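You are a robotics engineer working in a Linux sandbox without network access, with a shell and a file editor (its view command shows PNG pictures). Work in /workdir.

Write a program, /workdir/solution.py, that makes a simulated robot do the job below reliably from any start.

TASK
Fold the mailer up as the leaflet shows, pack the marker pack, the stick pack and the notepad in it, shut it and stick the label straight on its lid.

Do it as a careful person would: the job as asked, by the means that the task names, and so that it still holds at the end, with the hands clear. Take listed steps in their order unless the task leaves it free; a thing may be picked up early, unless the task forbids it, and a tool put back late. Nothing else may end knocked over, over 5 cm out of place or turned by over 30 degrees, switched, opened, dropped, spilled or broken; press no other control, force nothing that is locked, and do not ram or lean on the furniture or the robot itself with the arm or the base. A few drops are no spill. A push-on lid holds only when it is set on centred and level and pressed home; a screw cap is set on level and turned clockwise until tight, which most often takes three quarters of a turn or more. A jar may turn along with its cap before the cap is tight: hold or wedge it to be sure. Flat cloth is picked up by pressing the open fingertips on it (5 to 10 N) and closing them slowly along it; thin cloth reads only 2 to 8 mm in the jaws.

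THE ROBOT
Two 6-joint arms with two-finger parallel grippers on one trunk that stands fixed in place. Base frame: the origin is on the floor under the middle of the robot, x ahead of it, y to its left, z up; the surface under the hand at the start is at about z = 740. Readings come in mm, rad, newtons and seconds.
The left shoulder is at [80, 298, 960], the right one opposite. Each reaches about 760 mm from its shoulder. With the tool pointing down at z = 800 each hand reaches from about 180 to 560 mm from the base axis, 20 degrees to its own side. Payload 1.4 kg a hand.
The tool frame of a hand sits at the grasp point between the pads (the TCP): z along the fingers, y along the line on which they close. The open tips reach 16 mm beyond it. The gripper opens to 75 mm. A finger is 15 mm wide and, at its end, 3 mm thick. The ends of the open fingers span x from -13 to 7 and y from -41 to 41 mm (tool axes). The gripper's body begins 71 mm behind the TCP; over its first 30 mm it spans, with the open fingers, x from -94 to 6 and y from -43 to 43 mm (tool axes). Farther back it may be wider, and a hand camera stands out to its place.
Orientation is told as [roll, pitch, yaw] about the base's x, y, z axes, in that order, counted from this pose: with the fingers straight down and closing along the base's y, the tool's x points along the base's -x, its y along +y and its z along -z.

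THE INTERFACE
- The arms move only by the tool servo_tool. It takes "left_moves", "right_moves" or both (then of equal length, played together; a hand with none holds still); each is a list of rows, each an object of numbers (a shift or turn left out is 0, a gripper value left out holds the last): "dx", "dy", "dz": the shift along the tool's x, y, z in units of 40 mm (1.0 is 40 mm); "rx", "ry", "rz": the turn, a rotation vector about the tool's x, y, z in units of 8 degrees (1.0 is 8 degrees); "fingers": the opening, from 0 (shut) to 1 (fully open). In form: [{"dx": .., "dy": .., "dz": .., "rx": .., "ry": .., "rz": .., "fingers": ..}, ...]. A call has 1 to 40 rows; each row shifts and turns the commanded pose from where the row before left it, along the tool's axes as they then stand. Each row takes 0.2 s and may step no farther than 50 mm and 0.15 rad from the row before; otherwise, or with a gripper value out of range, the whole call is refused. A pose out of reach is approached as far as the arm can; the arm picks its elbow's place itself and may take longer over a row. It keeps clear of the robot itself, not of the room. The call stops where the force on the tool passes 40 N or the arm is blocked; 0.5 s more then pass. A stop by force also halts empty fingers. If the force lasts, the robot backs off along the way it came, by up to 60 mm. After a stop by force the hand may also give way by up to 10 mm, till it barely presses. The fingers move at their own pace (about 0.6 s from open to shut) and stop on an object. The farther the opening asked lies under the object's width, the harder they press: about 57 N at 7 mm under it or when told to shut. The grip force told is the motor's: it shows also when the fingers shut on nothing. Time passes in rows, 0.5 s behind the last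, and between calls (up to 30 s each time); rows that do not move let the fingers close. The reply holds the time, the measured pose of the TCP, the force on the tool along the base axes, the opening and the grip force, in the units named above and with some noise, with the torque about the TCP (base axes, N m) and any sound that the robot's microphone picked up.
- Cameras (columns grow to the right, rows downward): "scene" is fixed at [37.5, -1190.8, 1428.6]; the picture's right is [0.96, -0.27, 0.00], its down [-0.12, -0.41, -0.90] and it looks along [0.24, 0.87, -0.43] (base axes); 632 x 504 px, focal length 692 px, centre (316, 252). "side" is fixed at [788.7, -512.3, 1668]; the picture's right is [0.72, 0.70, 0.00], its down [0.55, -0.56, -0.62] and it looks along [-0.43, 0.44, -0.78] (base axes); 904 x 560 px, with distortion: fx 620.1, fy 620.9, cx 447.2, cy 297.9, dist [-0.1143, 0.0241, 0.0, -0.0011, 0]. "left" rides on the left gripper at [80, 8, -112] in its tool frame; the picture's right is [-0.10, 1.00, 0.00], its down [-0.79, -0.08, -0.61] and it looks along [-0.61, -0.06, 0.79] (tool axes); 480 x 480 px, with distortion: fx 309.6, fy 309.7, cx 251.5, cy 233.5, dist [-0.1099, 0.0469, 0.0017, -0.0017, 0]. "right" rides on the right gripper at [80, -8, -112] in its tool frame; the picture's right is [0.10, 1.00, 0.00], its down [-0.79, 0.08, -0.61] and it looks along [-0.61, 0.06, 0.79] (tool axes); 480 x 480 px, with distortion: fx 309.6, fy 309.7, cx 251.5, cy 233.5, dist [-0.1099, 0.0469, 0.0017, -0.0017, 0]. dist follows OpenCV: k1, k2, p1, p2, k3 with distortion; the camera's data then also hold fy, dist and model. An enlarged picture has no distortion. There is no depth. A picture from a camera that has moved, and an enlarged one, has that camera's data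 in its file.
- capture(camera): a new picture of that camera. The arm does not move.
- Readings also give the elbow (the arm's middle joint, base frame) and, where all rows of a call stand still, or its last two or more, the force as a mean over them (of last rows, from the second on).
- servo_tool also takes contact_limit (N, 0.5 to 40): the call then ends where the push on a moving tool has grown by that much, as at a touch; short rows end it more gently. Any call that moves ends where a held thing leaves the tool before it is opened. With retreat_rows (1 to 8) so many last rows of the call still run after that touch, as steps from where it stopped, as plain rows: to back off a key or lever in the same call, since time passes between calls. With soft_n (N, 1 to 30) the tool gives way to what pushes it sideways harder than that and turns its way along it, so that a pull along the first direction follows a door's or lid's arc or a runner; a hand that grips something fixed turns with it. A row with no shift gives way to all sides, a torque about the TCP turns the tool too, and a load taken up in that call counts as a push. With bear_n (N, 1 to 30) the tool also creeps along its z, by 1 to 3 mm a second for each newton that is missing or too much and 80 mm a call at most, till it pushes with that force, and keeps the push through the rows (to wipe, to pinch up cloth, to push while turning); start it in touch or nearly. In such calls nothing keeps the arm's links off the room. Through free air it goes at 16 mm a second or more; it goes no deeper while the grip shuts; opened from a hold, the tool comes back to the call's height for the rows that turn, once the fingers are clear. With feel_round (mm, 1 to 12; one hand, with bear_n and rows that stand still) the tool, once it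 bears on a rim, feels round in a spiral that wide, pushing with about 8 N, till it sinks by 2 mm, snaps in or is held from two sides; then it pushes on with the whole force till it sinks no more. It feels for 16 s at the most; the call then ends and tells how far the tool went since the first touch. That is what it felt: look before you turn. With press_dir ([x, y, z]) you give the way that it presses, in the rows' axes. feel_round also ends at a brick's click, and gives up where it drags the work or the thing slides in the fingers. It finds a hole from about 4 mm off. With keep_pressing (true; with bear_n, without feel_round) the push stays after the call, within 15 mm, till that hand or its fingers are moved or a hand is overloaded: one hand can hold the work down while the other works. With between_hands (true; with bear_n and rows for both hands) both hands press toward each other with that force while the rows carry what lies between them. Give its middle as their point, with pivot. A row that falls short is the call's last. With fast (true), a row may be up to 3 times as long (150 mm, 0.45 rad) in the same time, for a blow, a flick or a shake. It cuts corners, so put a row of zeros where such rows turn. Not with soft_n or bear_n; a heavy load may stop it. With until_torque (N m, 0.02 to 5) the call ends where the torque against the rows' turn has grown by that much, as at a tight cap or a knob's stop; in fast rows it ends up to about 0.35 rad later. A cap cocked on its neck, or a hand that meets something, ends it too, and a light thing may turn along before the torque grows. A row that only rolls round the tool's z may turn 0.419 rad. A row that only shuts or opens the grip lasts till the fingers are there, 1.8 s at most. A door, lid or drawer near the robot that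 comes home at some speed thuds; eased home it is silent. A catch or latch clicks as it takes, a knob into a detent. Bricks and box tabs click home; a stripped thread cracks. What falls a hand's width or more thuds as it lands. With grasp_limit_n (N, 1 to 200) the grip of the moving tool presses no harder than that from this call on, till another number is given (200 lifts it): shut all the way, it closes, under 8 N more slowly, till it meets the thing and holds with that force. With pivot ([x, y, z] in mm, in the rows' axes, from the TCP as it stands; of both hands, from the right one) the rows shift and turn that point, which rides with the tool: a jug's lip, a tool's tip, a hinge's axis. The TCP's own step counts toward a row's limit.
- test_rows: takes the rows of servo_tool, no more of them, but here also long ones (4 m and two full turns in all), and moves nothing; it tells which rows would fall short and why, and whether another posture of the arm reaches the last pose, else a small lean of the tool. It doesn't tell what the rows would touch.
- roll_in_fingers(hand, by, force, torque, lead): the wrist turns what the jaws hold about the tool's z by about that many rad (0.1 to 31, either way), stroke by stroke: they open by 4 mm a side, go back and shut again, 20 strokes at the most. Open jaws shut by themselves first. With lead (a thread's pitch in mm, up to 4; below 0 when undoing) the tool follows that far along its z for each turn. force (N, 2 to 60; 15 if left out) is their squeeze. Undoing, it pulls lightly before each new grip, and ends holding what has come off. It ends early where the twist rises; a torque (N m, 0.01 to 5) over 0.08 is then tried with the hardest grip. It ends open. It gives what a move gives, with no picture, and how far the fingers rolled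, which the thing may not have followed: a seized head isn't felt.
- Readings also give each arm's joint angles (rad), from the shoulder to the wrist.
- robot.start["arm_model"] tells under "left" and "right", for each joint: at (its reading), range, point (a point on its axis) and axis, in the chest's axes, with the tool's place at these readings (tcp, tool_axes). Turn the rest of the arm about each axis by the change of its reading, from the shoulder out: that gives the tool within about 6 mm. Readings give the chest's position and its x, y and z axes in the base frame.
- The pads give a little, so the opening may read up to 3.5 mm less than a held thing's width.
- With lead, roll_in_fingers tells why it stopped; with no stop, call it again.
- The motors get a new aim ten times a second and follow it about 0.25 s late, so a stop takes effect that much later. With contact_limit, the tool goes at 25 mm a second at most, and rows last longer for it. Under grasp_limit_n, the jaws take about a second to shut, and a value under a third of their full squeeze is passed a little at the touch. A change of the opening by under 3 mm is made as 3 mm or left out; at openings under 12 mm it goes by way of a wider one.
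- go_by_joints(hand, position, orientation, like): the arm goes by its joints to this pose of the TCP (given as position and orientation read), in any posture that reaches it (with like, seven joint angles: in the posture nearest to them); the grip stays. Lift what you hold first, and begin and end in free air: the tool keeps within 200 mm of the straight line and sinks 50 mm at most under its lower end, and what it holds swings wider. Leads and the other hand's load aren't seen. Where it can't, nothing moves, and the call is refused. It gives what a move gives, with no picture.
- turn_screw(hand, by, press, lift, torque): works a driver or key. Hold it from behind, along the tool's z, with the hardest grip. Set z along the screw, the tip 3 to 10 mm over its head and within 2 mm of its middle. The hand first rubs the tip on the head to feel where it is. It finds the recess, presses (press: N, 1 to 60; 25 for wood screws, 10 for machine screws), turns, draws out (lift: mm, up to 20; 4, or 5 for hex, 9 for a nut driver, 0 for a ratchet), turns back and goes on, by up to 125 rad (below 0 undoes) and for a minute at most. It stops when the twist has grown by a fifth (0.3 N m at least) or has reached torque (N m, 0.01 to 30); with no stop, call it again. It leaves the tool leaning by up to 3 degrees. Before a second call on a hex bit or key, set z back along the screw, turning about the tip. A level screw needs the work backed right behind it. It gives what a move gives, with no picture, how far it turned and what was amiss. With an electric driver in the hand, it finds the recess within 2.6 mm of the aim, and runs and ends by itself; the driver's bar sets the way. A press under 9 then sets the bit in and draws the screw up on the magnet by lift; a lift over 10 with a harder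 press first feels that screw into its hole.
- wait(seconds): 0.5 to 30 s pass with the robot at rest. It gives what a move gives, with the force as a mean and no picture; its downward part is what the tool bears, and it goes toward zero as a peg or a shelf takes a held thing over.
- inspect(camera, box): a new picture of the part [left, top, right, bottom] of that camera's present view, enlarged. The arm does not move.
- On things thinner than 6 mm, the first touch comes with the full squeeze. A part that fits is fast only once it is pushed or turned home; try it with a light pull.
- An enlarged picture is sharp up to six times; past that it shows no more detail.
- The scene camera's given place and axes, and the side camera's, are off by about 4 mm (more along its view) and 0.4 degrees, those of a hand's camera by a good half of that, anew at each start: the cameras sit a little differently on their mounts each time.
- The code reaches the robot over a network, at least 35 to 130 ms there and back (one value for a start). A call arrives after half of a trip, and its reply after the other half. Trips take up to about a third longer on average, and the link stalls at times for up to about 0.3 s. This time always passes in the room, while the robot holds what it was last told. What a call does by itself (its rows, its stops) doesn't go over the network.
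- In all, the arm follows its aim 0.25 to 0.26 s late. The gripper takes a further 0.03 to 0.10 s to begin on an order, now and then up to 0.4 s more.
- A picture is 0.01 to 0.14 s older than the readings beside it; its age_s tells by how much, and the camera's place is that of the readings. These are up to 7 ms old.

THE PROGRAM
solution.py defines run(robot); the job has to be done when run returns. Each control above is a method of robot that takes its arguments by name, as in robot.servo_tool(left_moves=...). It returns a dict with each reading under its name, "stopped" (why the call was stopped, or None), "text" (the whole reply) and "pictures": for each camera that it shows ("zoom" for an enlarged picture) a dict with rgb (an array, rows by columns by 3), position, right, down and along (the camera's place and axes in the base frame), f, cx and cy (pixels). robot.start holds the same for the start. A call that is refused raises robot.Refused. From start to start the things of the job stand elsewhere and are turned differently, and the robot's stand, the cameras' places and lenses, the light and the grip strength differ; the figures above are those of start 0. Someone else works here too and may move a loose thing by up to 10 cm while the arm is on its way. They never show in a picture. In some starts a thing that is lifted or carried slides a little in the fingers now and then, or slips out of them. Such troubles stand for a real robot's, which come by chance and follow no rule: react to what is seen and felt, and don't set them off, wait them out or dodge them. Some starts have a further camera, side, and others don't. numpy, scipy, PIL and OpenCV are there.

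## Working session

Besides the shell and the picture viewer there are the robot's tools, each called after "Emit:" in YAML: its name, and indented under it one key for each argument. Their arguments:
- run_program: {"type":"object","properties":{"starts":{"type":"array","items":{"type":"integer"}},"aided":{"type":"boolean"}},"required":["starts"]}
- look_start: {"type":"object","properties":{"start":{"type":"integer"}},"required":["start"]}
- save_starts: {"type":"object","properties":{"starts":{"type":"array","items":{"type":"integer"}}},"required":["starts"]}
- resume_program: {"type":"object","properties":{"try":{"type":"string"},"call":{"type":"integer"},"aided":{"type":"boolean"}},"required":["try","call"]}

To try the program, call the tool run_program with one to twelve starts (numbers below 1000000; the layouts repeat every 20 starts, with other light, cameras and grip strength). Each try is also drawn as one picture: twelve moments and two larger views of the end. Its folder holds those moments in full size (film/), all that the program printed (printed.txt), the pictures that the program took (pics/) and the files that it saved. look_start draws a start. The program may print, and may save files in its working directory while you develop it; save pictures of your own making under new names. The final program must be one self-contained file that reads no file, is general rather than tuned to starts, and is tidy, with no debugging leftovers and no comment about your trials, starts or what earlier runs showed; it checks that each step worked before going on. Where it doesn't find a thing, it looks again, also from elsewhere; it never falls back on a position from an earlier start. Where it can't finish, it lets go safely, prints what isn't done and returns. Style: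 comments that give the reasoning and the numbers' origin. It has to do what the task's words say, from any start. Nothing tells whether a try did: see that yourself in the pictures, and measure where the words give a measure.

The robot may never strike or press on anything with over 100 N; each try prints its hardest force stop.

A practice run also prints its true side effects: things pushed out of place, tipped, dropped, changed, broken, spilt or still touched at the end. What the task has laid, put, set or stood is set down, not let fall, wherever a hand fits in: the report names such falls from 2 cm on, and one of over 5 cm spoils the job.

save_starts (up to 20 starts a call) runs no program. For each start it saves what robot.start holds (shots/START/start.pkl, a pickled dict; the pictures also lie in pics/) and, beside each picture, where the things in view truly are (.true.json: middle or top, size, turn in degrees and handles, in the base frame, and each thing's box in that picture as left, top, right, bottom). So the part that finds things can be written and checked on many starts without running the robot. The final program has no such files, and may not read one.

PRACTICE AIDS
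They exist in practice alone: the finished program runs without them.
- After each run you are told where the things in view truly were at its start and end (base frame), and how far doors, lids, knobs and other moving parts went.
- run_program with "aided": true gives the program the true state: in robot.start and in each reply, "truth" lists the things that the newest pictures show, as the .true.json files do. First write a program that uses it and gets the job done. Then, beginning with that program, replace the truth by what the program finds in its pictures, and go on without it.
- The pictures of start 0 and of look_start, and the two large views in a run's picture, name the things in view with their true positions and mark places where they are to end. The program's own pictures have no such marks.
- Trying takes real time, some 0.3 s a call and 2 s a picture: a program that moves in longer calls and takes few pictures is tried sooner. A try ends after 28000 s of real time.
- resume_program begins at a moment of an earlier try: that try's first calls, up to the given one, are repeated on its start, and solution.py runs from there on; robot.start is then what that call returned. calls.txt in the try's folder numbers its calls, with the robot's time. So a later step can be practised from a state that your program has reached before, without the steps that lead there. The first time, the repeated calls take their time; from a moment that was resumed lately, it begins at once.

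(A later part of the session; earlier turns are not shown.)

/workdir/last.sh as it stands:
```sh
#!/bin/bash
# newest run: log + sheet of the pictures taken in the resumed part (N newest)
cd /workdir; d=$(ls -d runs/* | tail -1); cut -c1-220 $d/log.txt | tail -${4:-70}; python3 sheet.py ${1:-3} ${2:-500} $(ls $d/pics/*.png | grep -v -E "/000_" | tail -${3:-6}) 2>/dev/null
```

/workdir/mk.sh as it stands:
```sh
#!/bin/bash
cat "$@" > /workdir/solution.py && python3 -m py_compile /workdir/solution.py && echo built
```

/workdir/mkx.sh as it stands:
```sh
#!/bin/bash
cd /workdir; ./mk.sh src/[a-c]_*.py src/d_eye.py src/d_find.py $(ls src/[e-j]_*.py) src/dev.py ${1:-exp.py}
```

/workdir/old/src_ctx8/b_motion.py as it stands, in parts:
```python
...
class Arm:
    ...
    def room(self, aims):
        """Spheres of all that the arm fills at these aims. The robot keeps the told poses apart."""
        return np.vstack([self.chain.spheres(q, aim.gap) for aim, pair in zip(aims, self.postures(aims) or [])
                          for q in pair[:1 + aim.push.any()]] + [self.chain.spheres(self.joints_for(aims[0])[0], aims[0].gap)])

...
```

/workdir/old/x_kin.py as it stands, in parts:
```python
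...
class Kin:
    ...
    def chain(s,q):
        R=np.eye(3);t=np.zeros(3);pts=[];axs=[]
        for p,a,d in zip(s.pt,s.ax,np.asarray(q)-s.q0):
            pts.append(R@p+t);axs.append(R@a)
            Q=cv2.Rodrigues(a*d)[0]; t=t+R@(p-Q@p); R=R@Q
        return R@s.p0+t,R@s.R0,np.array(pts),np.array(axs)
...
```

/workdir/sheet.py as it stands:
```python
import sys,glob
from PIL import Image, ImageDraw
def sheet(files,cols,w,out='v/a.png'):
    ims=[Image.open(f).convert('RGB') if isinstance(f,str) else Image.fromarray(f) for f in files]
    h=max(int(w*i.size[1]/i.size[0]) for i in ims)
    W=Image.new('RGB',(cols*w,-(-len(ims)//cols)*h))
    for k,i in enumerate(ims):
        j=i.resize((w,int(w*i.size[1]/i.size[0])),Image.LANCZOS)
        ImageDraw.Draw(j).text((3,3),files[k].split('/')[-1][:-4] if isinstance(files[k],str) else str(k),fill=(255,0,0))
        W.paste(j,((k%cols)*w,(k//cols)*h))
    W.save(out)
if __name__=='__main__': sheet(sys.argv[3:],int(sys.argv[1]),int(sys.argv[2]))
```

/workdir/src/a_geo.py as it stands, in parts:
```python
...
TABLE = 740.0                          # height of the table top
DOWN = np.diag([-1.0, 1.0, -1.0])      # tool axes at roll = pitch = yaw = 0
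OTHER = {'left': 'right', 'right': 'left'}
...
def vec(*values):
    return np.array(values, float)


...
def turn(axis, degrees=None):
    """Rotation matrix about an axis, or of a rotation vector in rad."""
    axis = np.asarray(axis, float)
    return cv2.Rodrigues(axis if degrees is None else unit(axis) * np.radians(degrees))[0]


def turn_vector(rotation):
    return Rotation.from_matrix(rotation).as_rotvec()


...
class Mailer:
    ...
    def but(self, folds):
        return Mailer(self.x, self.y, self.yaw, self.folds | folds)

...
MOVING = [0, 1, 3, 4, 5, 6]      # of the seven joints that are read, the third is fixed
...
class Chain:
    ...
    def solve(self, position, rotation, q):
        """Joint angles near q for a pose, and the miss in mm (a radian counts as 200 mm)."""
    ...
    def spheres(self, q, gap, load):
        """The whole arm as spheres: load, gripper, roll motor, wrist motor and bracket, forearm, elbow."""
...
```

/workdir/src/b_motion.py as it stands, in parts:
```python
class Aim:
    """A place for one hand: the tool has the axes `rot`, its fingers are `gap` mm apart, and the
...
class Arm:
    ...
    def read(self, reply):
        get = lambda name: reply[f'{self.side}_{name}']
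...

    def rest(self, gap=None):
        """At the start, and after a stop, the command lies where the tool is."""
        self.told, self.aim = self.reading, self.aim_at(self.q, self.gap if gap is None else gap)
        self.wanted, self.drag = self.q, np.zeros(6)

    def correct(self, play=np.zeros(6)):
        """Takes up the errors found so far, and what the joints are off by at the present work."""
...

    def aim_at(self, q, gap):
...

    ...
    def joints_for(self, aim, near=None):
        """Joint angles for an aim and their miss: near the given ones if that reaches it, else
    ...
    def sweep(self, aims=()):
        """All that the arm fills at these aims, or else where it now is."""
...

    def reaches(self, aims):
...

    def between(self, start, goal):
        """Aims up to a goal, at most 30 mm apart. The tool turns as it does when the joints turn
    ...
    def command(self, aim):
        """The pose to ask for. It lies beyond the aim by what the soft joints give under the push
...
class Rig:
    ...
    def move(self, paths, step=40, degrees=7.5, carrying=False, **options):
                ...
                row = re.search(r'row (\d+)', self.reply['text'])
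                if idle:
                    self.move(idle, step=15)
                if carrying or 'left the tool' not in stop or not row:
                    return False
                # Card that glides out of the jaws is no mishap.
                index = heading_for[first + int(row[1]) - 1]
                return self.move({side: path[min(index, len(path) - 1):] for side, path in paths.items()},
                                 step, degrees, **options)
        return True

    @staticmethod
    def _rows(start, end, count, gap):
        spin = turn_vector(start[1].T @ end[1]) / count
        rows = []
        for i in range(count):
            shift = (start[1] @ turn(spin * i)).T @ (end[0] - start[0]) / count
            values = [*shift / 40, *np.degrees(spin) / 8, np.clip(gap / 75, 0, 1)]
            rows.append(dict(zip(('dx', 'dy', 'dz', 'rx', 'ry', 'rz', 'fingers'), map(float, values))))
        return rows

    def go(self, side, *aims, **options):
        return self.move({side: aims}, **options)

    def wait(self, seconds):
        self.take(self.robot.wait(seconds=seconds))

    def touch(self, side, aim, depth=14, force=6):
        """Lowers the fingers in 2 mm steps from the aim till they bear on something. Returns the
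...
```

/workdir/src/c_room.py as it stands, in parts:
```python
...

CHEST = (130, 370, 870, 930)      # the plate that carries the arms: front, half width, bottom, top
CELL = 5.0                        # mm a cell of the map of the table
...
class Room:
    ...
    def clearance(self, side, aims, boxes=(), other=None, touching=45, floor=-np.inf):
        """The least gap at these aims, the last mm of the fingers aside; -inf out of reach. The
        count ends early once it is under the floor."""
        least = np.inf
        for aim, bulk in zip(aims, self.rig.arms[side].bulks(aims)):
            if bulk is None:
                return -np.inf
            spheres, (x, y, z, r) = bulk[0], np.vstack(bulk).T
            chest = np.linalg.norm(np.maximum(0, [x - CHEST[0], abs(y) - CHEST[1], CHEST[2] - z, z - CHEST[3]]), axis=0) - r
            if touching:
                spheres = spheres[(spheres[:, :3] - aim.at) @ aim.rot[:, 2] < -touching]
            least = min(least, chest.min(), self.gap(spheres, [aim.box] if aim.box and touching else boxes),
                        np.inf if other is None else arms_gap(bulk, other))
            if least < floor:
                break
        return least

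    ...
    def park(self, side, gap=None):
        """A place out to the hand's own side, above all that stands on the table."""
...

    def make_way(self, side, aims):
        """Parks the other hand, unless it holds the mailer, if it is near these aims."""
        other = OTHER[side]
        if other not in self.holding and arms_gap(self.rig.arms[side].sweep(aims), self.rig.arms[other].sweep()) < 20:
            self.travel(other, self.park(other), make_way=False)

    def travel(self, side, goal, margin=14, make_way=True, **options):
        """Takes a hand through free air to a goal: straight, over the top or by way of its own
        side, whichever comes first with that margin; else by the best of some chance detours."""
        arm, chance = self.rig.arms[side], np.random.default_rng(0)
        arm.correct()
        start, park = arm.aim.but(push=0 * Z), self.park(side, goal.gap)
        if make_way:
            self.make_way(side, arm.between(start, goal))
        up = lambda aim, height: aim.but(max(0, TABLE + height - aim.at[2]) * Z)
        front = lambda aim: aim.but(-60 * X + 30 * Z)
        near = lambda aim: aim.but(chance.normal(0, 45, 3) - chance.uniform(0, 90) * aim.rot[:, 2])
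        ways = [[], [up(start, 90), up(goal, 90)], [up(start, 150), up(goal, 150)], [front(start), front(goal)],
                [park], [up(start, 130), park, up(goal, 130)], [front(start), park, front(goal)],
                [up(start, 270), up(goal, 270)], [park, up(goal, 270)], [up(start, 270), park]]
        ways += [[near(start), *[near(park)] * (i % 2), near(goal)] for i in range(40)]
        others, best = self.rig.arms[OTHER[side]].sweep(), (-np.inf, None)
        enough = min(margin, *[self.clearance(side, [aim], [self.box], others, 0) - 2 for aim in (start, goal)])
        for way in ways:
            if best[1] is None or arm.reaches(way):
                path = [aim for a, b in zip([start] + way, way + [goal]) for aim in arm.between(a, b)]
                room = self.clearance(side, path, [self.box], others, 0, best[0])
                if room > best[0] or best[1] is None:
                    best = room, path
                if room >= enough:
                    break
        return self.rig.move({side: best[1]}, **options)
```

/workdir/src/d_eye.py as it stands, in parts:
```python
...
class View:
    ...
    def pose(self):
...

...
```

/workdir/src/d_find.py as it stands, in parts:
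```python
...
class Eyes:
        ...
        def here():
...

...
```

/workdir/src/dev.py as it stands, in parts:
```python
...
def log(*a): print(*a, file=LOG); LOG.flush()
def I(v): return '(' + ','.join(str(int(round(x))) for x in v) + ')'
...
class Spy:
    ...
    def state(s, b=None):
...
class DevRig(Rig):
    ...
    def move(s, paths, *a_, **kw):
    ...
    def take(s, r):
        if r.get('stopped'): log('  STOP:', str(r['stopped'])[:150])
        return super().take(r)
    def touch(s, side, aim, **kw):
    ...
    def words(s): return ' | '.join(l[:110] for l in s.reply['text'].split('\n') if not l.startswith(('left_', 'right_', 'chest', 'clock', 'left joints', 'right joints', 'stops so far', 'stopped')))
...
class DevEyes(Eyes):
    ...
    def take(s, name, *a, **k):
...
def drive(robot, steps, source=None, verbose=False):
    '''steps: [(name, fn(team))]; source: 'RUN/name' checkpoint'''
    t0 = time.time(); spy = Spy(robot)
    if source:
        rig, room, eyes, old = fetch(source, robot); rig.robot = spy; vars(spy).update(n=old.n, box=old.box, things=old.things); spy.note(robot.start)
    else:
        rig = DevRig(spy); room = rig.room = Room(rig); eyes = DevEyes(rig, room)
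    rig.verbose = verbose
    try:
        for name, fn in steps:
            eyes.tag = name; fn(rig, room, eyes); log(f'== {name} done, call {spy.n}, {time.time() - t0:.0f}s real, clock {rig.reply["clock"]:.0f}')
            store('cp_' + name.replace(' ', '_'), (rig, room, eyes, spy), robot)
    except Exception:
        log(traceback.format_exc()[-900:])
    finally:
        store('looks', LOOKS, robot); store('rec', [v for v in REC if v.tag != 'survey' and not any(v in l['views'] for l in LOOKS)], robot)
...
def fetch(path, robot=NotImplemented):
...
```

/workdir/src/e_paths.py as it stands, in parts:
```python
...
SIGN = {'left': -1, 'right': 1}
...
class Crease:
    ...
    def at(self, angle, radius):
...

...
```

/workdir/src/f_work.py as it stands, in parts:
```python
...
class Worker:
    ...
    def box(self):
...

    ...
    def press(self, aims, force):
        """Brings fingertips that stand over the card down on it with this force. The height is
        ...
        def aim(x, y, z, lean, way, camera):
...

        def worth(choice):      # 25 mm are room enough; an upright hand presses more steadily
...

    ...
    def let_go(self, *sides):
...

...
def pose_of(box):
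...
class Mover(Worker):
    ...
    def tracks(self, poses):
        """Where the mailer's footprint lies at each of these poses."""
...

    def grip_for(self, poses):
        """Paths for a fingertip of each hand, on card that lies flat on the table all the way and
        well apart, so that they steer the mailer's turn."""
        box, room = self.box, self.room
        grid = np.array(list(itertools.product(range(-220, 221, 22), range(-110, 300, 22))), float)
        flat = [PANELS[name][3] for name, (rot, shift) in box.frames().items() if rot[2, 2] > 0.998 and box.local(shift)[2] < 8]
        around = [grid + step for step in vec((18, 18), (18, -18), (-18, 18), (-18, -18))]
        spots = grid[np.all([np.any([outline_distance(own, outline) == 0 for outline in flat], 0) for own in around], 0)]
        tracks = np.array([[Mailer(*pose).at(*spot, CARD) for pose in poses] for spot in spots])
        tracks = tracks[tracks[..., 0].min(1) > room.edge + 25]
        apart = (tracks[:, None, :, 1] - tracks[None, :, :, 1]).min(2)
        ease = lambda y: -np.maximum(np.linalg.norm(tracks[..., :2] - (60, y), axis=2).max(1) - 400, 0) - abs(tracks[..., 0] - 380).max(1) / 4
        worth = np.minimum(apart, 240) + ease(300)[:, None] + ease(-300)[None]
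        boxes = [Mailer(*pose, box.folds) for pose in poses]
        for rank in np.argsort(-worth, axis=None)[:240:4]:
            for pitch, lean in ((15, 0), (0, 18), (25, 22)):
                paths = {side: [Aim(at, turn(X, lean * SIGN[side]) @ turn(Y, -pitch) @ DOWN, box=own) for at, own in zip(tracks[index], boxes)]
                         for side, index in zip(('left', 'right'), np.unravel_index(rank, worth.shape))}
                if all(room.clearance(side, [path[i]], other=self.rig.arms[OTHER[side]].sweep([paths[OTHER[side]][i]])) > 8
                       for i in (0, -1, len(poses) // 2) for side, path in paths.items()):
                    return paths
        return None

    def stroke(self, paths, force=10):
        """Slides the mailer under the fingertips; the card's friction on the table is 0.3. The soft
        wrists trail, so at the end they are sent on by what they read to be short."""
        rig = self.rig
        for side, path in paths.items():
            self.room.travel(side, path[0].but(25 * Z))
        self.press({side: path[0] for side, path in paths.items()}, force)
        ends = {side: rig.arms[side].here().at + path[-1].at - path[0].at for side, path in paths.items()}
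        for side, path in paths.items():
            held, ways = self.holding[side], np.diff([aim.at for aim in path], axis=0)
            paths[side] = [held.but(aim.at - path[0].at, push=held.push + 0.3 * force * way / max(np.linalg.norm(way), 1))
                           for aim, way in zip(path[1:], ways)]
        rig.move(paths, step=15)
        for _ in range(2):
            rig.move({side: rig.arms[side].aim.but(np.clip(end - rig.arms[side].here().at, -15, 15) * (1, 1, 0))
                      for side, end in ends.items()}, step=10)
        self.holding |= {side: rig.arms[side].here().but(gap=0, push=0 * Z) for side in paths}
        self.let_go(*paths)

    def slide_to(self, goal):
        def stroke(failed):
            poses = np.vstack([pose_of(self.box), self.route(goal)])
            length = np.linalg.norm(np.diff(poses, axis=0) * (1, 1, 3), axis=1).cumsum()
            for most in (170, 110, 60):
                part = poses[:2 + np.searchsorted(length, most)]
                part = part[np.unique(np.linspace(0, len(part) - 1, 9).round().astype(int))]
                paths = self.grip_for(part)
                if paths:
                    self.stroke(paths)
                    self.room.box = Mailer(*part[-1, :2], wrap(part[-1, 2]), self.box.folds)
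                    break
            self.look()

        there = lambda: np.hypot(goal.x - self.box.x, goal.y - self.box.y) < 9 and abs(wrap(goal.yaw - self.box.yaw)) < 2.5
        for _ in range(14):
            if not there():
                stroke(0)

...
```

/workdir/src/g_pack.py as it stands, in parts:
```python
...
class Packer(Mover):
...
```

Emit:
resume_program:
  try: "084_start9"
  call: 400
  aided: true

```text
start 9: the program ran to its end; ended at 708 s after 12 calls; force stops 0; side effects: none; picture: runs/085_start9/film.png
truly, at the start (base frame, mm): mailer middle [457.0, -36.0, 741.0], turned 125.0 degrees; marker pack middle [607.0, 297.0, 750.0], turned 131.0 degrees; mailer inside top [454.0, -38.0, 743.0], turned 125.0 degrees; stick pack middle [335.0, 258.0, 750.0], turned -106.0 degrees; notepad middle [605.0, 156.0, 749.0], turned 139.0 degrees; label middle [458.0, -408.0, 815.0], turned -78.0 degrees; mailer lid middle [300.0, -145.0, 741.0], turned to 0.0 degrees (shut 90.0, open 0.0); mailer back wall middle [378.0, -91.0, 741.0], turned to -0.0 degrees (shut 90.0, open 0.0); mailer right lid wing middle [233.0, -51.0, 741.0], turned to 0.0 degrees (shut 90.0, open 0.0); mailer right back ear middle [305.0, 15.0, 741.0], turned to 0.0 degrees (shut 90.0, open 0.0); mailer right inner wall middle [339.0, 134.0, 741.0], turned to 0.0 degrees (shut 90.0, open 0.0); mailer tuck flap middle [225.0, -198.0, 741.0], turned to -0.0 degrees (shut 90.0, open 0.0); mailer left lid wing middle [366.0, -242.0, 741.0], turned to 0.0 degrees (shut 90.0, open 0.0); mailer right wall top middle [359.0, 105.0, 741.0], turned to 0.0 degrees (shut 90.0, open 0.0); mailer left back ear middle [453.0, -196.0, 741.0], turned to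 0.0 degrees (shut 90.0, open 0.0); mailer right outer wall middle [379.0, 76.0, 741.0], turned to 0.0 degrees (shut 90.0, open 0.0)
truly, at the end (base frame, mm): mailer middle [388.0, -60.0, 742.0], turned 144.0 degrees; marker pack middle [607.0, 297.0, 750.0], turned 131.0 degrees; mailer inside top [385.0, -63.0, 743.0], turned 144.0 degrees; stick pack middle [374.0, 387.0, 750.0], turned -91.0 degrees; notepad middle [455.0, 356.0, 749.0], turned 149.0 degrees; label middle [458.0, -408.0, 815.0], turned -78.0 degrees; mailer lid middle [276.0, -216.0, 741.0], turned to 0.0 degrees (shut 90.0, open 0.0); mailer tuck flap middle [223.0, -290.0, 742.0], turned to 0.0 degrees (shut 90.0, open 0.0); mailer right front ear middle [339.0, 92.0, 742.0], turned to 0.0 degrees (shut 90.0, open 0.0); mailer right lid wing middle [181.0, -149.0, 742.0], turned to 0.0 degrees (shut 90.0, open 0.0); mailer front wall middle [444.0, 18.0, 741.0], turned to -0.0 degrees (shut 90.0, open 0.0); mailer back wall middle [331.0, -139.0, 741.0], turned to -0.0 degrees (shut 90.0, open 0.0); mailer left lid wing middle [370.0, -284.0, 742.0], turned to 0.0 degrees (shut 90.0, open 0.0); mailer right back ear middle [228.0, -63.0, 742.0], turned to 0.0 degrees (shut 90.0, open 0.0); mailer right outer wall middle [277.0, 19.0, 741.0], turned to -0.0 degrees (shut 90.0, open 0.0); mailer right wall top middle [248.0, 40.0, 742.0], turned to 0.2 degrees (shut 90.0, open 0.0)
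truly, parts that move: mailer lid turns from 90 (shut) to 0 (open) degrees: 0 at the start, 0 to 0 on the way, 0 at the end; mailer back wall turns from 90 (shut) to 0 (open) degrees: -0 at the start, -0 to -0 on the way, -0 at the end; mailer right lid wing turns from 90 (shut) to 0 (open) degrees: 0 at the start, 0 to 0 on the way, 0 at the end; mailer right back ear turns from 90 (shut) to 0 (open) degrees: 0 at the start, 0 to 0 on the way, 0 at the end; mailer right inner wall turns from 90 (shut) to 0 (open) degrees: 0 at the start, 0 to 0 on the way, -0 at the end; mailer tuck flap turns from 90 (shut) to 0 (open) degrees: -0 at the start, -0 to -0 on the way, 0 at the end; mailer left lid wing turns from 90 (shut) to 0 (open) degrees: 0 at the start, 0 to 0 on the way, 0 at the end; mailer right wall top turns from 90 (shut) to 0 (open) degrees: 0 at the start, 0 to 0.3 on the way, 0.2 at the end
```

```bash
cd /workdir && ./last.sh 2 800 2
```

```text
(380,15,-97) ['(388,-60,144)', '(377,-39,156)', '(366,-18,168)', '(355,3,180)', '(369,14,197)', '(383,26,213)', '(398,37,229)', '(392,30,240)', '(386,22,252)', '(380,15,263)']
{'left': ('(369,63,743)', '(259,73,743)'), 'right': ('(272,-220,743)', '(426,-175,743)')}
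  #401 travel r(-39,311,212) e(40,35,22) F(-2,-1,0) o0    > at=(388,-60,144,0)
  #402 travel l(83,-152,26) e(-5,-64,-2) F(-1,1,1) o0    > 
  #403 travel r(41,235,49) e(41,37,21) F(-1,1,2) o0    > 
  #404 press l(82,-150,0) e(-6,-62,0) F(1,0,6) o0 r(39,233,21) e(39,35,21) F(1,0,1) o0    > 
  #405 press l(83,-152,-1) e(-5,-64,-4) F(-3,-3,6) o0 r(33,233,20) e(33,35,17) F(-1,0,-2) o0    > 
  #406 press l(83,-152,-1) e(-5,-64,-3) F(-1,-2,11) o0 r(32,234,15) e(32,36,16) F(1,0,1) o0    > 
  #407 stroke l(85,-152,-1) e(-97,-119,-3) F(-7,-1,8) o0 r(17,225,11) e(116,153,16) F(2,1,2) o0   right hand out of reach, approached as far as the arm can: row 2 (row 2: the arm would mee > 
  #408 stroke l(98,-155,0) e(-102,-124,-3) F(-7,-1,3) o0 r(12,204,11) e(114,154,15) F(1,1,2) o0    > 
  #409 stroke l(109,-150,0) e(-102,-129,-3) F(-6,-4,4) o0 r(6,181,10) e(111,151,14) F(2,2,1) o0    > 
  #412 let_go l(107,-178,0) e(-2,-28,-29) F(4,4,2) o0 r(41,234,20) e(35,53,-20) F(-2,-2,-1) o0   right hand out of reach, approached as far as the arm can: row 4 (row 4: the arm would mee > 
== x done, call 412, 16s real, clock 708
```

```bash
cd /workdir && grep -h -o "out of reach.*" runs/*/log.txt runs/*/printed.txt | sed 's/[0-9]\+/N/g' | cut -c1-330 | sort | uniq -c | sort -rn | head; grep -n "out of reach" runs/084_start9/log.txt | head -3 | cut -c1-250; cat > exp.py <<'E'
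def one(rig, room, eyes):
    r = rig.robot.robot
    def show(t):
        log(t, {s: (I(a.reading[0] - a.told[0]), I(np.degrees(turn_vector(a.told[1].T @ a.reading[1])))) for s, a in rig.arms.items()})
    show('start')
    for side in OTHER:
        p = room.park(side); q = rig.arms[side].joints_for(p)[0]; pos, rot = rig.arms[side].chain.pose(q)
        rig.take(r.go_by_joints(hand=side, position=pos.tolist(), orientation=Rotation.from_matrix(rot @ DOWN).as_euler('xyz').tolist()))
        log(rig.words()); rig.arms[side].rest(0); rig.arms[side].told = pos, rot; rig.wait(1); show('joints')
        rig.go(side, p.but(30 * X)); rig.go(side, p); rig.wait(1); show('back')
    rig.go('left', Aim((350, 0, 900), DOWN)); show('l')
    rig.go('right', Aim((350, -20, 900), DOWN)); log(rig.reply['text']); show('r'); rig.wait(1); show('r')
    rig.go('right', Aim((350, -200, 900), DOWN)); rig.wait(1); show('r2')
def run(robot):
    drive(robot, [('x', one)], '084_start9/cp_lay', False)
E
./mkx.sh
```

```text
      3 out of reach, approached as far as the arm can: row N (row N: the arm would meet the other arm; shor > 
      3 out of reach, approached as far as the arm can: row N (row N: the arm would mee > at=(N,N,-N,N)
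      2 out of reach, approached as far as the arm can: row N (row N: the arm would meet the other arm; shor > at=(N,N,-N,N) front=N
      2 out of reach, approached as far as the arm can: row N (row N: the arm would mee > 
      1 out of reach, approached as far as the arm can: row N (row N: the arm would meet the robot's body; s > backE+=N
      1 out of reach, approached as far as the arm can: row N (row N: the arm would meet the robot's body; s > at=(N,N,-N,N)
      1 out of reach, approached as far as the arm can: row N (row N: the arm would meet the robot's body;  > at=(N,N,-N,N)
      1 out of reach, approached as far as the arm can: row N (row N: the arm would meet the other arm; shor | the right forearm leant on something, up to N N > lid=-N
      1 out of reach, approached as far as the arm can: row N (row N: the arm would meet the other arm; shor | the right forearm leant on something, up to N N > at=(N,N,-N,N) lid=-N flap=N top+=N
      1 out of reach, approached as far as the arm can: row N (row N: the arm would meet the other arm; shor | the right forearm leant on something, up to N N > at=(N,N,-N,N) lid=-N flap=N
88:  #1206 travel l(5,-135,21) e(10,4,1) F(0,1,1) o34  IK68 left hand out of reach, approached as far as the arm can: row 20 (row 20: joint 6 at its e > at=(339,32,-170,0)
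109:  #1368 press l(-69,-119,1) e(-3,-9,1) F(-4,-4,15) o0 r(87,89,3) e(-1,1,3) F(-2,2,7) o0   right hand out of reach, approached as far as the arm can: row 1 (row 1: the arm would mee > at=(330,12,-168,0)
built
```

Emit:
resume_program:
  try: "084_start9"
  call: 400

```text
start 9: the program ran to its end; ended at 711 s after 15 calls; force stops 0; side effects: none; picture: runs/086_start9/film.png
truly, at the start (base frame, mm): mailer middle [457.0, -36.0, 741.0], turned 125.0 degrees; marker pack middle [607.0, 297.0, 750.0], turned 131.0 degrees; mailer inside top [454.0, -38.0, 743.0], turned 125.0 degrees; stick pack middle [335.0, 258.0, 750.0], turned -106.0 degrees; notepad middle [605.0, 156.0, 749.0], turned 139.0 degrees; label middle [458.0, -408.0, 815.0], turned -78.0 degrees; mailer lid middle [300.0, -145.0, 741.0], turned to 0.0 degrees (shut 90.0, open 0.0); mailer back wall middle [378.0, -91.0, 741.0], turned to -0.0 degrees (shut 90.0, open 0.0); mailer right lid wing middle [233.0, -51.0, 741.0], turned to 0.0 degrees (shut 90.0, open 0.0); mailer right back ear middle [305.0, 15.0, 741.0], turned to 0.0 degrees (shut 90.0, open 0.0); mailer right inner wall middle [339.0, 134.0, 741.0], turned to 0.0 degrees (shut 90.0, open 0.0); mailer tuck flap middle [225.0, -198.0, 741.0], turned to -0.0 degrees (shut 90.0, open 0.0); mailer left lid wing middle [366.0, -242.0, 741.0], turned to 0.0 degrees (shut 90.0, open 0.0); mailer right wall top middle [359.0, 105.0, 741.0], turned to 0.0 degrees (shut 90.0, open 0.0); mailer left back ear middle [453.0, -196.0, 741.0], turned to 0.0 degrees (shut 90.0, open 0.0); mailer right outer wall middle [379.0, 76.0, 741.0], turned to 0.0 degrees (shut 90.0, open 0.0)
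truly, at the end (base frame, mm): mailer middle [388.0, -60.0, 742.0], turned 144.0 degrees; marker pack middle [607.0, 297.0, 750.0], turned 131.0 degrees; mailer inside top [385.0, -63.0, 743.0], turned 144.0 degrees; stick pack middle [374.0, 387.0, 750.0], turned -91.0 degrees; notepad middle [455.0, 356.0, 749.0], turned 149.0 degrees; label middle [458.0, -408.0, 815.0], turned -78.0 degrees; mailer left lid wing middle [370.0, -284.0, 742.0], turned to 0.0 degrees (shut 90.0, open 0.0); mailer right outer wall middle [277.0, 19.0, 741.0], turned to -0.0 degrees (shut 90.0, open 0.0); mailer right front ear middle [339.0, 92.0, 742.0], turned to 0.0 degrees (shut 90.0, open 0.0); mailer front wall middle [444.0, 18.0, 741.0], turned to -0.0 degrees (shut 90.0, open 0.0); mailer right wall top middle [248.0, 40.0, 742.0], turned to 0.2 degrees (shut 90.0, open 0.0); mailer tuck flap middle [223.0, -290.0, 742.0], turned to 0.0 degrees (shut 90.0, open 0.0); mailer lid middle [276.0, -216.0, 741.0], turned to 0.0 degrees (shut 90.0, open 0.0); mailer right back ear middle [228.0, -63.0, 742.0], turned to 0.0 degrees (shut 90.0, open 0.0); mailer right inner wall middle [219.0, 60.0, 742.0], turned to -0.0 degrees (shut 90.0, open 0.0); mailer back wall middle [331.0, -139.0, 741.0], turned to -0.0 degrees (shut 90.0, open 0.0)
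truly, parts that move: mailer lid turns from 90 (shut) to 0 (open) degrees: 0 at the start, 0 to 0 on the way, 0 at the end; mailer back wall turns from 90 (shut) to 0 (open) degrees: -0 at the start, -0 to -0 on the way, -0 at the end; mailer right lid wing turns from 90 (shut) to 0 (open) degrees: 0 at the start, 0 to 0 on the way, 0 at the end; mailer right back ear turns from 90 (shut) to 0 (open) degrees: 0 at the start, 0 to 0 on the way, 0 at the end; mailer right inner wall turns from 90 (shut) to 0 (open) degrees: 0 at the start, 0 to 0 on the way, -0 at the end; mailer tuck flap turns from 90 (shut) to 0 (open) degrees: -0 at the start, -0 to -0 on the way, 0 at the end; mailer left lid wing turns from 90 (shut) to 0 (open) degrees: 0 at the start, 0 to 0 on the way, 0 at the end; mailer right wall top turns from 90 (shut) to 0 (open) degrees: 0 at the start, 0 to 0.2 on the way, 0.2 at the end
```

```bash
cd /workdir && grep -v "^left_\|^right_\|^chest" $(ls -d runs/* | tail -1)/log.txt | cut -c1-600
```

```text
start {'left': ('(45,47,-2)', '(1,-1,0)'), 'right': ('(-47,-3,17)', '(0,1,1)')}

joints {'left': ('(-1,1,0)', '(0,1,1)'), 'right': ('(-47,-3,17)', '(0,1,1)')}
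back {'left': ('(-2,-1,-1)', '(0,0,-1)'), 'right': ('(-47,-3,17)', '(0,1,1)')}

joints {'left': ('(-2,-1,-1)', '(0,0,-1)'), 'right': ('(1,0,-1)', '(0,0,0)')}
back {'left': ('(-2,-1,-1)', '(0,0,-1)'), 'right': ('(-2,1,1)', '(-1,1,1)')}
l {'left': ('(4,-3,-1)', '(1,-1,1)'), 'right': ('(-2,1,0)', '(-1,1,1)')}
clock: 706.1
right hand out of reach, approached as far as the arm can: row 6 (row 6: the arm would meet the other arm; short by 38.0 mm and 0.017 rad)
right joints allow a turn about the tool's z of: [1.571, 0.0]
r {'left': ('(-1,2,1)', '(0,0,0)'), 'right': ('(-21,-117,11)', '(-1,0,-1)')}
r {'left': ('(-1,2,1)', '(0,0,0)'), 'right': ('(-22,-117,12)', '(-1,0,0)')}
r2 {'left': ('(-1,1,0)', '(0,0,0)'), 'right': ('(-23,-116,8)', '(0,0,0)')}
== x done, call 413, 14s real, clock 711
```

```bash
cd /workdir && python3 - <<'E'
s=open('src/b_motion.py').read()
s=s.replace("""        self.wanted, self.drag = self.q, np.zeros(6)

""","""        self.wanted, self.drag, self.unsure = self.q, np.zeros(6), False

    def fall_short(self):
        \"\"\"Where the robot ends a call short of its aims, the command is left at a pose that can only
        be guessed from the readings.\"\"\"
        self.wanted, self.aim, self.unsure = self.q, self.aim_at(self.q, self.aim.gap).but(push=self.aim.push, lever=self.aim.lever), True
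        self.told = self.command(self.aim)

""",1)
s=s.replace("""                                 step, degrees, **options)
        return True
""","""                                 step, degrees, **options)
            if 'out of reach' in self.reply['text']:
                self.wait(0.5)
                for arm in arms.values():
                    arm.fall_short()
                return False
        return True

    def pin(self, side):
        \"\"\"Gives a hand in free air an absolute command, the pose that it is at.\"\"\"
        arm = self.arms[side]
        (position, rot), joints = arm.reading, self.reply[f'{side}_joint angles']
        try:
            self.take(self.robot.go_by_joints(hand=side, position=position.tolist(), like=list(joints),
                                              orientation=Rotation.from_matrix(rot @ DOWN).as_euler('xyz').tolist()))
        except self.robot.Refused:
            return
        arm.rest(arm.aim.gap)
        arm.told = position, rot
""",1)
open('src/b_motion.py','w').write(s)
s=open('src/c_room.py').read()
a=s.index("    def travel(")
s=s[:a]+'''    def way(self, side, goal, margin):
        """Aims through free air to a goal: straight, over the top or by way of the hand's own side,
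        whichever comes first with that margin; else the best of these and some chance detours."""
        arm, chance = self.rig.arms[side], np.random.default_rng(0)
        start, park = arm.aim.but(push=0 * Z), self.park(side, goal.gap)
        up = lambda aim, height: aim.but(max(0, TABLE + height - aim.at[2]) * Z)
        front = lambda aim: aim.but(-60 * X + 30 * Z)
        near = lambda aim: aim.but(chance.normal(0, 45, 3) - chance.uniform(0, 90) * aim.rot[:, 2])
        ways = [[], [up(start, 90), up(goal, 90)], [up(start, 150), up(goal, 150)], [front(start), front(goal)],
                [park], [up(start, 130), park, up(goal, 130)], [front(start), park, front(goal)],
                [up(start, 270), up(goal, 270)], [park, up(goal, 270)], [up(start, 270), park]]
        ways += [[near(start), *[near(park)] * (i % 2), near(goal)] for i in range(40)]
        others, best = self.rig.arms[OTHER[side]].sweep(), (-np.inf, None)
        enough = min(margin, *[self.clearance(side, [aim], [self.box], others, 0) - 2 for aim in (start, goal)])
        for way in ways:
            if best[1] is None or arm.reaches(way):
                path = [aim for a, b in zip([start] + way, way + [goal]) for aim in arm.between(a, b)]
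                room = self.clearance(side, path, [self.box], others, 0, best[0])
                if room > best[0] or best[1] is None:
                    best = room, path
                if room >= enough:
                    break
        return best[1]

    def travel(self, side, goal, margin=14, make_way=True, **options):
        """Takes a hand to a goal; if it is held up, once more with a wider margin."""
        arm = self.rig.arms[side]
        arm.correct()
        for more in (0, 20):
            if make_way:
                self.make_way(side, arm.between(arm.aim, goal), 20 + 2 * more)
            if arm.unsure:
                self.rig.pin(side)
            if self.rig.move({side: self.way(side, goal, margin + more)}, **options):
                return True
        return False
'''
s=s.replace("def make_way(self, side, aims):","def make_way(self, side, aims, margin):").replace("self.rig.arms[other].sweep()) < 20:","self.rig.arms[other].sweep()) < margin:")
open('src/c_room.py','w').write(s)
s=open('src/dev.py').read()
s=s.replace("""        if r.get('stopped'): log('  STOP:', str(r['stopped'])[:150])
""","""        if r.get('stopped'): log(f'  #{s.robot.n} STOP:', str(r['stopped'])[:100])
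        for l in r['text'].split('\\n'):
            if 'out of reach' in l: log(f'  #{s.robot.n} SHORT', l.replace('out of reach, approached as far as the arm can', '')[:130], '<'.join(f.name for f in traceback.extract_stack()[-7:-2][::-1] if f.name not in ('move', 'go')), {k[0]: I(np.degrees(a.chain.solve(*a.chain.pose(vec(*r[k + '_joint angles'])[MOVING]), vec(*r[k + '_joint angles'])[MOVING])[0])) for k, a in s.arms.items()})
""")
s=s.replace("    rig.verbose = verbose\n","    rig.verbose = verbose\n    for a in rig.arms.values(): a.unsure = getattr(a, 'unsure', False)\n")
s=s.replace("log(traceback.format_exc()[-900:])","log(traceback.format_exc()[-900:] if not isinstance(sys.exc_info()[1], Unfinished) else 'UNFINISHED ' + str(sys.exc_info()[1]))")
open('src/dev.py','w').write(s)
E
cat > exp.py <<'E'
W = lambda cls, name, *a: (lambda *t: getattr(cls(*t), name)(*a))
def run(robot):
    drive(robot, [('lay', W(Packer, 'lay_out'))], '084_start9/cp_survey')
E
./mkx.sh
```

```text
built
```

Emit:
resume_program:
  try: "084_start9"
  call: 110
  aided: true

```text
start 9: the program ran to its end; ended at 481 s after 215 calls; force stops 0; side effects: none; picture: runs/087_start9/film.png
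truly, at the start (base frame, mm): mailer middle [457.0, -36.0, 741.0], turned 125.0 degrees; marker pack middle [607.0, 297.0, 750.0], turned 131.0 degrees; mailer inside top [454.0, -38.0, 743.0], turned 125.0 degrees; stick pack middle [335.0, 258.0, 750.0], turned -106.0 degrees; notepad middle [605.0, 156.0, 749.0], turned 139.0 degrees; label middle [458.0, -408.0, 815.0], turned -78.0 degrees; mailer lid middle [300.0, -145.0, 741.0], turned to 0.0 degrees (shut 90.0, open 0.0); mailer back wall middle [378.0, -91.0, 741.0], turned to -0.0 degrees (shut 90.0, open 0.0); mailer right lid wing middle [233.0, -51.0, 741.0], turned to 0.0 degrees (shut 90.0, open 0.0); mailer right back ear middle [305.0, 15.0, 741.0], turned to 0.0 degrees (shut 90.0, open 0.0); mailer right inner wall middle [339.0, 134.0, 741.0], turned to 0.0 degrees (shut 90.0, open 0.0); mailer tuck flap middle [225.0, -198.0, 741.0], turned to -0.0 degrees (shut 90.0, open 0.0); mailer left lid wing middle [366.0, -242.0, 741.0], turned to 0.0 degrees (shut 90.0, open 0.0); mailer right wall top middle [359.0, 105.0, 741.0], turned to 0.0 degrees (shut 90.0, open 0.0); mailer left back ear middle [453.0, -196.0, 741.0], turned to 0.0 degrees (shut 90.0, open 0.0); mailer right outer wall middle [379.0, 76.0, 741.0], turned to 0.0 degrees (shut 90.0, open 0.0)
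truly, at the end (base frame, mm): mailer middle [381.0, 15.0, 742.0], turned -99.0 degrees; marker pack middle [607.0, 297.0, 750.0], turned 131.0 degrees; mailer inside top [385.0, 15.0, 743.0], turned -99.0 degrees; stick pack middle [373.0, 388.0, 750.0], turned -90.0 degrees; notepad middle [455.0, 356.0, 749.0], turned 149.0 degrees; label middle [458.0, -408.0, 815.0], turned -78.0 degrees; mailer right front ear middle [267.0, -97.0, 742.0], turned to 0.1 degrees (shut 90.0, open 0.0); mailer right wall top middle [354.0, -154.0, 742.0], turned to 0.4 degrees (shut 90.0, open 0.0); mailer right outer wall middle [360.0, -119.0, 742.0], turned to -0.0 degrees (shut 90.0, open 0.0); mailer right inner wall middle [349.0, -189.0, 742.0], turned to 0.0 degrees (shut 90.0, open 0.0); mailer right back ear middle [455.0, -127.0, 742.0], turned to 0.0 degrees (shut 90.0, open 0.0); mailer front wall middle [286.0, 30.0, 742.0], turned to 0.0 degrees (shut 90.0, open 0.0); mailer back wall middle [477.0, 0.0, 742.0], turned to -0.0 degrees (shut 90.0, open 0.0); mailer left front ear middle [307.0, 157.0, 742.0], turned to 0.0 degrees (shut 90.0, open 0.0); mailer left outer wall middle [402.0, 150.0, 741.0], turned to -0.0 degrees (shut 90.0, open 0.0); mailer left wall top middle [408.0, 185.0, 742.0], turned to 0.1 degrees (shut 90.0, open 0.0)
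truly, parts that move: mailer lid turns from 90 (shut) to 0 (open) degrees: 0 at the start, 0 to 0 on the way, -0 at the end; mailer back wall turns from 90 (shut) to 0 (open) degrees: -0 at the start, -0.1 to -0 on the way, -0 at the end; mailer right lid wing turns from 90 (shut) to 0 (open) degrees: 0 at the start, 0 to 0.1 on the way, 0.1 at the end; mailer right back ear turns from 90 (shut) to 0 (open) degrees: 0 at the start, 0 to 0.2 on the way, 0 at the end; mailer right inner wall turns from 90 (shut) to 0 (open) degrees: 0 at the start, 0 to 0 on the way, 0 at the end; mailer tuck flap turns from 90 (shut) to 0 (open) degrees: -0 at the start, -0 to 0.1 on the way, 0.1 at the end; mailer left lid wing turns from 90 (shut) to 0 (open) degrees: 0 at the start, 0 to 0.1 on the way, 0.1 at the end; mailer right wall top turns from 90 (shut) to 0 (open) degrees: 0 at the start, 0 to 0.4 on the way, 0.4 at the end
```

```bash
cd /workdir && cat > lg.sh <<'E'
#!/bin/bash
# log of newest run (or of run number $2), lines cut
cd /workdir; n=${2:-$(ls runs | tail -1 | cut -c1-3)}; for d in runs/${n}_*; do echo "#### $d"; grep -E "${1:-.}" $d/log.txt | cut -c1-${W:-220} | tail -${T:-70}; done
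E
chmod +x lg.sh; ./lg.sh
```

```text
#### runs/087_start9
 #113 stick pack seen (333,260,74) err (-2,2,0) z10 t0
 #126 stick pack seen (370,388,88) err (-3,0,-2) z10 t0
 #129 notepad seen (615,145,138) err (10,-11,-1) z9 t0
 #142 notepad seen (453,357,147) err (-2,1,-2) z9 t0
 #150 look 4 [457,-36,125] 
  #153 SHORT right hand : row 2 (row 2: the arm would meet the robot's body; short by 12.0 mm and 0.0 rad) press<stroke<stroke<slide_to {'l': '(28,39,106,24,97,31)', 'r': '(32,19,137,12,98,34)'}
  #154 press l(158,-44,2) e(4,0,2) F(2,0,14) o0 r(-1,197,11) e(-1,-1,11) F(1,1,2) o0    > at=(457,-36,125,0)
  #155 SHORT right hand : row 1 (row 1: the arm would meet the robot's body; short by 15.0 mm and 0.052 rad) press<stroke<stroke<slide_to {'l': '(27,39,105,25,96,30)', 'r': '(32,19,137,12,98,34)'}
  #156 press l(158,-43,2) e(4,1,-1) F(2,0,18) o0 r(-1,197,11) e(-1,-1,8) F(0,1,3) o0    > 
  #157 SHORT right hand : row 1 (row 1: the arm would meet the robot's body; short by 11.0 mm and 0.035 rad) press<stroke<stroke<slide_to {'l': '(27,38,106,24,96,30)', 'r': '(32,19,137,12,98,34)'}
  #158 press l(157,-42,3) e(3,2,-3) F(-1,-3,8) o0 r(-1,198,11) e(-1,0,11) F(0,0,2) o0    > 
  #159 SHORT left hand : row 12 (row 12: the arm would meet the robot's body; short by 7.0 mm and 0.0 rad) stroke<stroke<slide_to<lay_out {'l': '(44,29,123,18,99,47)', 'r': '(16,36,111,24,92,18)'}
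  #160 stroke l(172,78,4) e(0,-13,-2) F(0,-1,0) o0 r(-97,133,3) e(17,32,6) F(4,6,12) o0    > at=(485,-18,146,0)
  #161 SHORT left hand : row 1 (row 1: the arm would meet the robot's body; short by 8.0 mm and 0.0 rad) stroke<stroke<slide_to<lay_out {'l': '(44,29,122,18,98,48)', 'r': '(16,37,109,24,93,18)'}
  #162 stroke l(172,79,3) e(-3,-14,0) F(1,-1,1) o0 r(-105,120,3) e(-2,1,1) F(3,5,9) o0    > at=(492,-13,148,0)
  #163 SHORT left hand : row 1 (row 1: the arm would meet the robot's body; short by 6.0 mm and 0.0 rad) stroke<stroke<slide_to<lay_out {'l': '(44,29,122,18,98,48)', 'r': '(16,38,107,23,93,18)'}
  #164 stroke l(173,79,4) e(-2,-13,0) F(1,0,-1) o0 r(-111,108,4) e(1,2,1) F(2,5,7) o0    > at=(497,-9,150,0)
 #175 look 4 [498,-9,150] 
  #181 SHORT left hand : row 12 (row 12: the arm would meet the robot's body; short by 9.0 mm and 0.0 rad) stroke<stroke<slide_to<lay_out {'l': '(43,30,122,17,102,45)', 'r': '(16,29,123,20,91,17)'}
  #182 stroke l(204,21,3) e(-3,-48,0) F(-4,-5,9) o0 r(26,243,2) e(73,35,-1) F(8,2,18) o0    > at=(459,15,174,0)
  #183 SHORT left hand : row 1 (row 1: the arm would meet the robot's body; short by 6.0 mm and 0.0 rad) stroke<stroke<slide_to<lay_out {'l': '(43,29,122,17,102,46)', 'r': '(15,30,122,20,90,16)'}
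  #184 stroke l(205,26,3) e(-5,-16,0) F(-1,-4,8) o0 r(19,242,3) e(12,-3,0) F(7,1,13) o0    > at=(458,16,176,0)
  #185 SHORT left hand : row 1 (row 1: the arm would meet the robot's body; short by 7.0 mm and 0.0 rad) stroke<stroke<slide_to<lay_out {'l': '(43,29,122,17,101,46)', 'r': '(14,30,121,20,90,15)'}
  #186 stroke l(206,29,3) e(-5,-17,0) F(-2,-3,7) o0 r(12,239,3) e(10,-2,0) F(8,1,12) o0    > at=(457,18,178,0)
 #197 look 4 [457,19,178] 
  #203 SHORT left hand : row 14 (row 14: the arm would meet the robot's body; short by 4.0 mm and 0.0 rad) stroke<stroke<slide_to<lay_out {'l': '(46,33,116,22,101,50)', 'r': '(24,36,111,25,92,24)'}
  #204 stroke l(156,-18,3) e(-5,-5,-1) F(-2,-2,8) o0 r(67,168,2) e(22,-1,-1) F(4,-3,14) o0    > at=(430,12,-147,0)
  #205 SHORT left hand : row 1 (row 1: the arm would meet the robot's body; short by 4.0 mm and 0.0 rad) stroke<stroke<slide_to<lay_out {'l': '(46,33,116,22,101,50)', 'r': '(23,37,109,26,92,24)'}
  #206 stroke l(157,-16,2) e(-7,1,0) F(-3,-2,8) o0 r(63,169,2) e(11,-5,0) F(8,-2,13) o0    > at=(430,12,-146,0)
 #218 look 4 [431,14,-143] 
  #224 SHORT left hand : row 14 (row 14: the arm would meet the robot's body; short by 9.0 mm and 0.0 rad) stroke<stroke<slide_to<lay_out {'l': '(38,26,129,14,99,41)', 'r': '(25,34,114,22,95,25)'}
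  #225 stroke l(45,-153,0) e(-28,2,-3) F(-5,2,2) o0 r(137,100,3) e(21,-10,-2) F(6,-3,9) o0    > at=(424,13,-125,0)
  #226 SHORT left hand : row 1 (row 1: the arm would meet the robot's body; short by 7.0 mm and 0.0 rad) stroke<stroke<slide_to<lay_out {'l': '(38,26,129,14,99,41)', 'r': '(24,35,112,23,95,25)'}
  #227 stroke l(45,-153,1) e(-21,-3,0) F(-4,2,2) o0 r(132,103,3) e(8,-5,0) F(6,-4,10) o0    > at=(428,13,-125,0)
  #228 SHORT left hand : row 1 (row 1: the arm would meet the robot's body; short by 7.0 mm and 0.0 rad) stroke<stroke<slide_to<lay_out {'l': '(38,26,129,14,99,41)', 'r': '(24,36,111,23,95,24)'}
  #229 stroke l(46,-153,1) e(-21,-3,0) F(-4,2,2) o0 r(128,106,3) e(8,-5,0) F(6,-4,10) o0    > at=(433,14,-125,0)
 #240 look 4 [433,14,-124] 
 #257 look 4 [417,15,-115] 
 #274 look 4 [398,17,-106] 
 #291 look 4 [389,16,-102] 
 #308 look 4 [383,16,-100] 
 #325 look 4 [381,15,-99] 
== lay done, call 325, 252s real, clock 480
```

```bash
cd /workdir && cat > t1.py <<'E'
exec(open('vis.py').read())
rig,room,eyes,spy=fetch('087_start9/cp_lay')
for side,q in (('right',(32,19,137,12,98,34)),('left',(44,29,123,18,99,47)),('left',(43,30,122,17,102,45)),('left',(46,33,116,22,101,50)),('left',(38,26,129,14,99,41))):
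    ch=rig.arms[side].chain; q=np.radians(q); s=ch.spheres(q,0,np.zeros((0,4))); x,y,z,r=s.T
    c=np.linalg.norm(np.maximum(0, [x - CHEST[0], abs(y) - CHEST[1], CHEST[2] - z, z - CHEST[3]]), axis=0) - r
    i=c.argmin(); print(side,I(ch.pose(q)[0]),round(c[i]),I(s[i]),i,len(s))
E
python3 t1.py
```

```text
right (293,-153,766) 23 (173,-156,862,20) 150 181
left (292,67,758) 26 (174,70,856,20) 150 181
left (308,74,756) 40 (186,74,849,20) 150 181
left (303,46,757) 36 (184,44,854,20) 150 181
left (301,109,756) 34 (181,110,853,20) 150 181
```

```bash
cd /workdir && python3 - <<'E'
s=open('src/c_room.py').read()
s=s.replace("least = min(least, chest.min(), self","least = min(least, 3 * (chest.min() - 30), self")
s=s.replace("CHEST = (130, 370, 870, 930)      # the plate that carries the arms: front, half width, bottom, top","CHEST = (130, 370, 870, 930)      # the plate that carries the arms: front, half width, bottom, top; the robot keeps 30 mm off it")
open('src/c_room.py','w').write(s)
s=open('src/f_work.py').read()
a=s.index("            for pitch, lean in ((15, 0)"); b=s.index("                if all(room.clearance(side, [path[i]]")
s=s[:a]+"""            for pitch, lean, swing in ((12, 0, 0), (0, 0, 60), (0, 18, 0), (25, 22, 0)):
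                paths = {side: [Aim(at, turn(X, lean * SIGN[side]) @ turn(Y, -pitch) @ turn(Z, swing * SIGN[side]) @ DOWN, box=own,
                                    push=-force * Z + 0.3 * force * way / max(np.linalg.norm(way), 1))
                                for at, way, own in zip(tracks[index], np.diff(tracks[index], axis=0, prepend=tracks[index, :1]), boxes)]
                         for side, index in zip(('left', 'right'), np.unravel_index(rank, worth.shape))}
"""+s[b:]
s=s.replace("def grip_for(self, poses):","def grip_for(self, poses, force=10):")
a=s.index("    def stroke(self, paths, force=10):"); b=s.index("    def slide_to(")
s=s[:a]+'''    def stroke(self, paths):
        """Slides the mailer under the fingertips. The soft wrists trail, so at the end they are sent
        on by what they read to be short."""
        rig, firsts = self.rig, {side: path[0].but(push=0 * Z) for side, path in paths.items()}
        for side, aim in firsts.items():
            self.room.travel(side, aim.but(25 * Z))
        self.press(firsts, -paths['left'][0].push[2])
        ends = {side: rig.arms[side].here().at + path[-1].at - path[0].at for side, path in paths.items()}
        going = rig.move({side: [aim.but(self.holding[side].at - path[0].at) for aim in path[1:]] for side, path in paths.items()}, step=20)
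        for _ in range(2 * going):
            rig.move({side: rig.arms[side].aim.but(np.clip(end - rig.arms[side].here().at, -15, 15) * (1, 1, 0))
                      for side, end in ends.items()}, step=10)
        self.holding |= {side: rig.arms[side].here().but(gap=0) for side in paths}
        self.let_go(*paths)

'''+s[b:]
open('src/f_work.py','w').write(s)
E
cat > exp.py <<'E'
def one(rig, room, eyes):
    P = Packer(rig, room, eyes)
    for force, d, n in ((10, (40, -20, 12), 9), (10, (-40, 20, -12), 2), (5, (40, -20, 12), 3), (18, (-40, 20, -12), 3)):
        room.box = rig.robot.box.but({}); log('force', force, rig.robot.state())
        poses = pose_of(room.box) + np.linspace(0, 1, n)[:, None] * d
        P.stroke(P.grip_for(poses, force)); eyes.take('scene'); log('got', I(pose_of(rig.robot.box) - poses[0]))
def run(robot):
    drive(robot, [('x', one)], '087_start9/cp_lay', True)
E
./mkx.sh
```

```text
built
```

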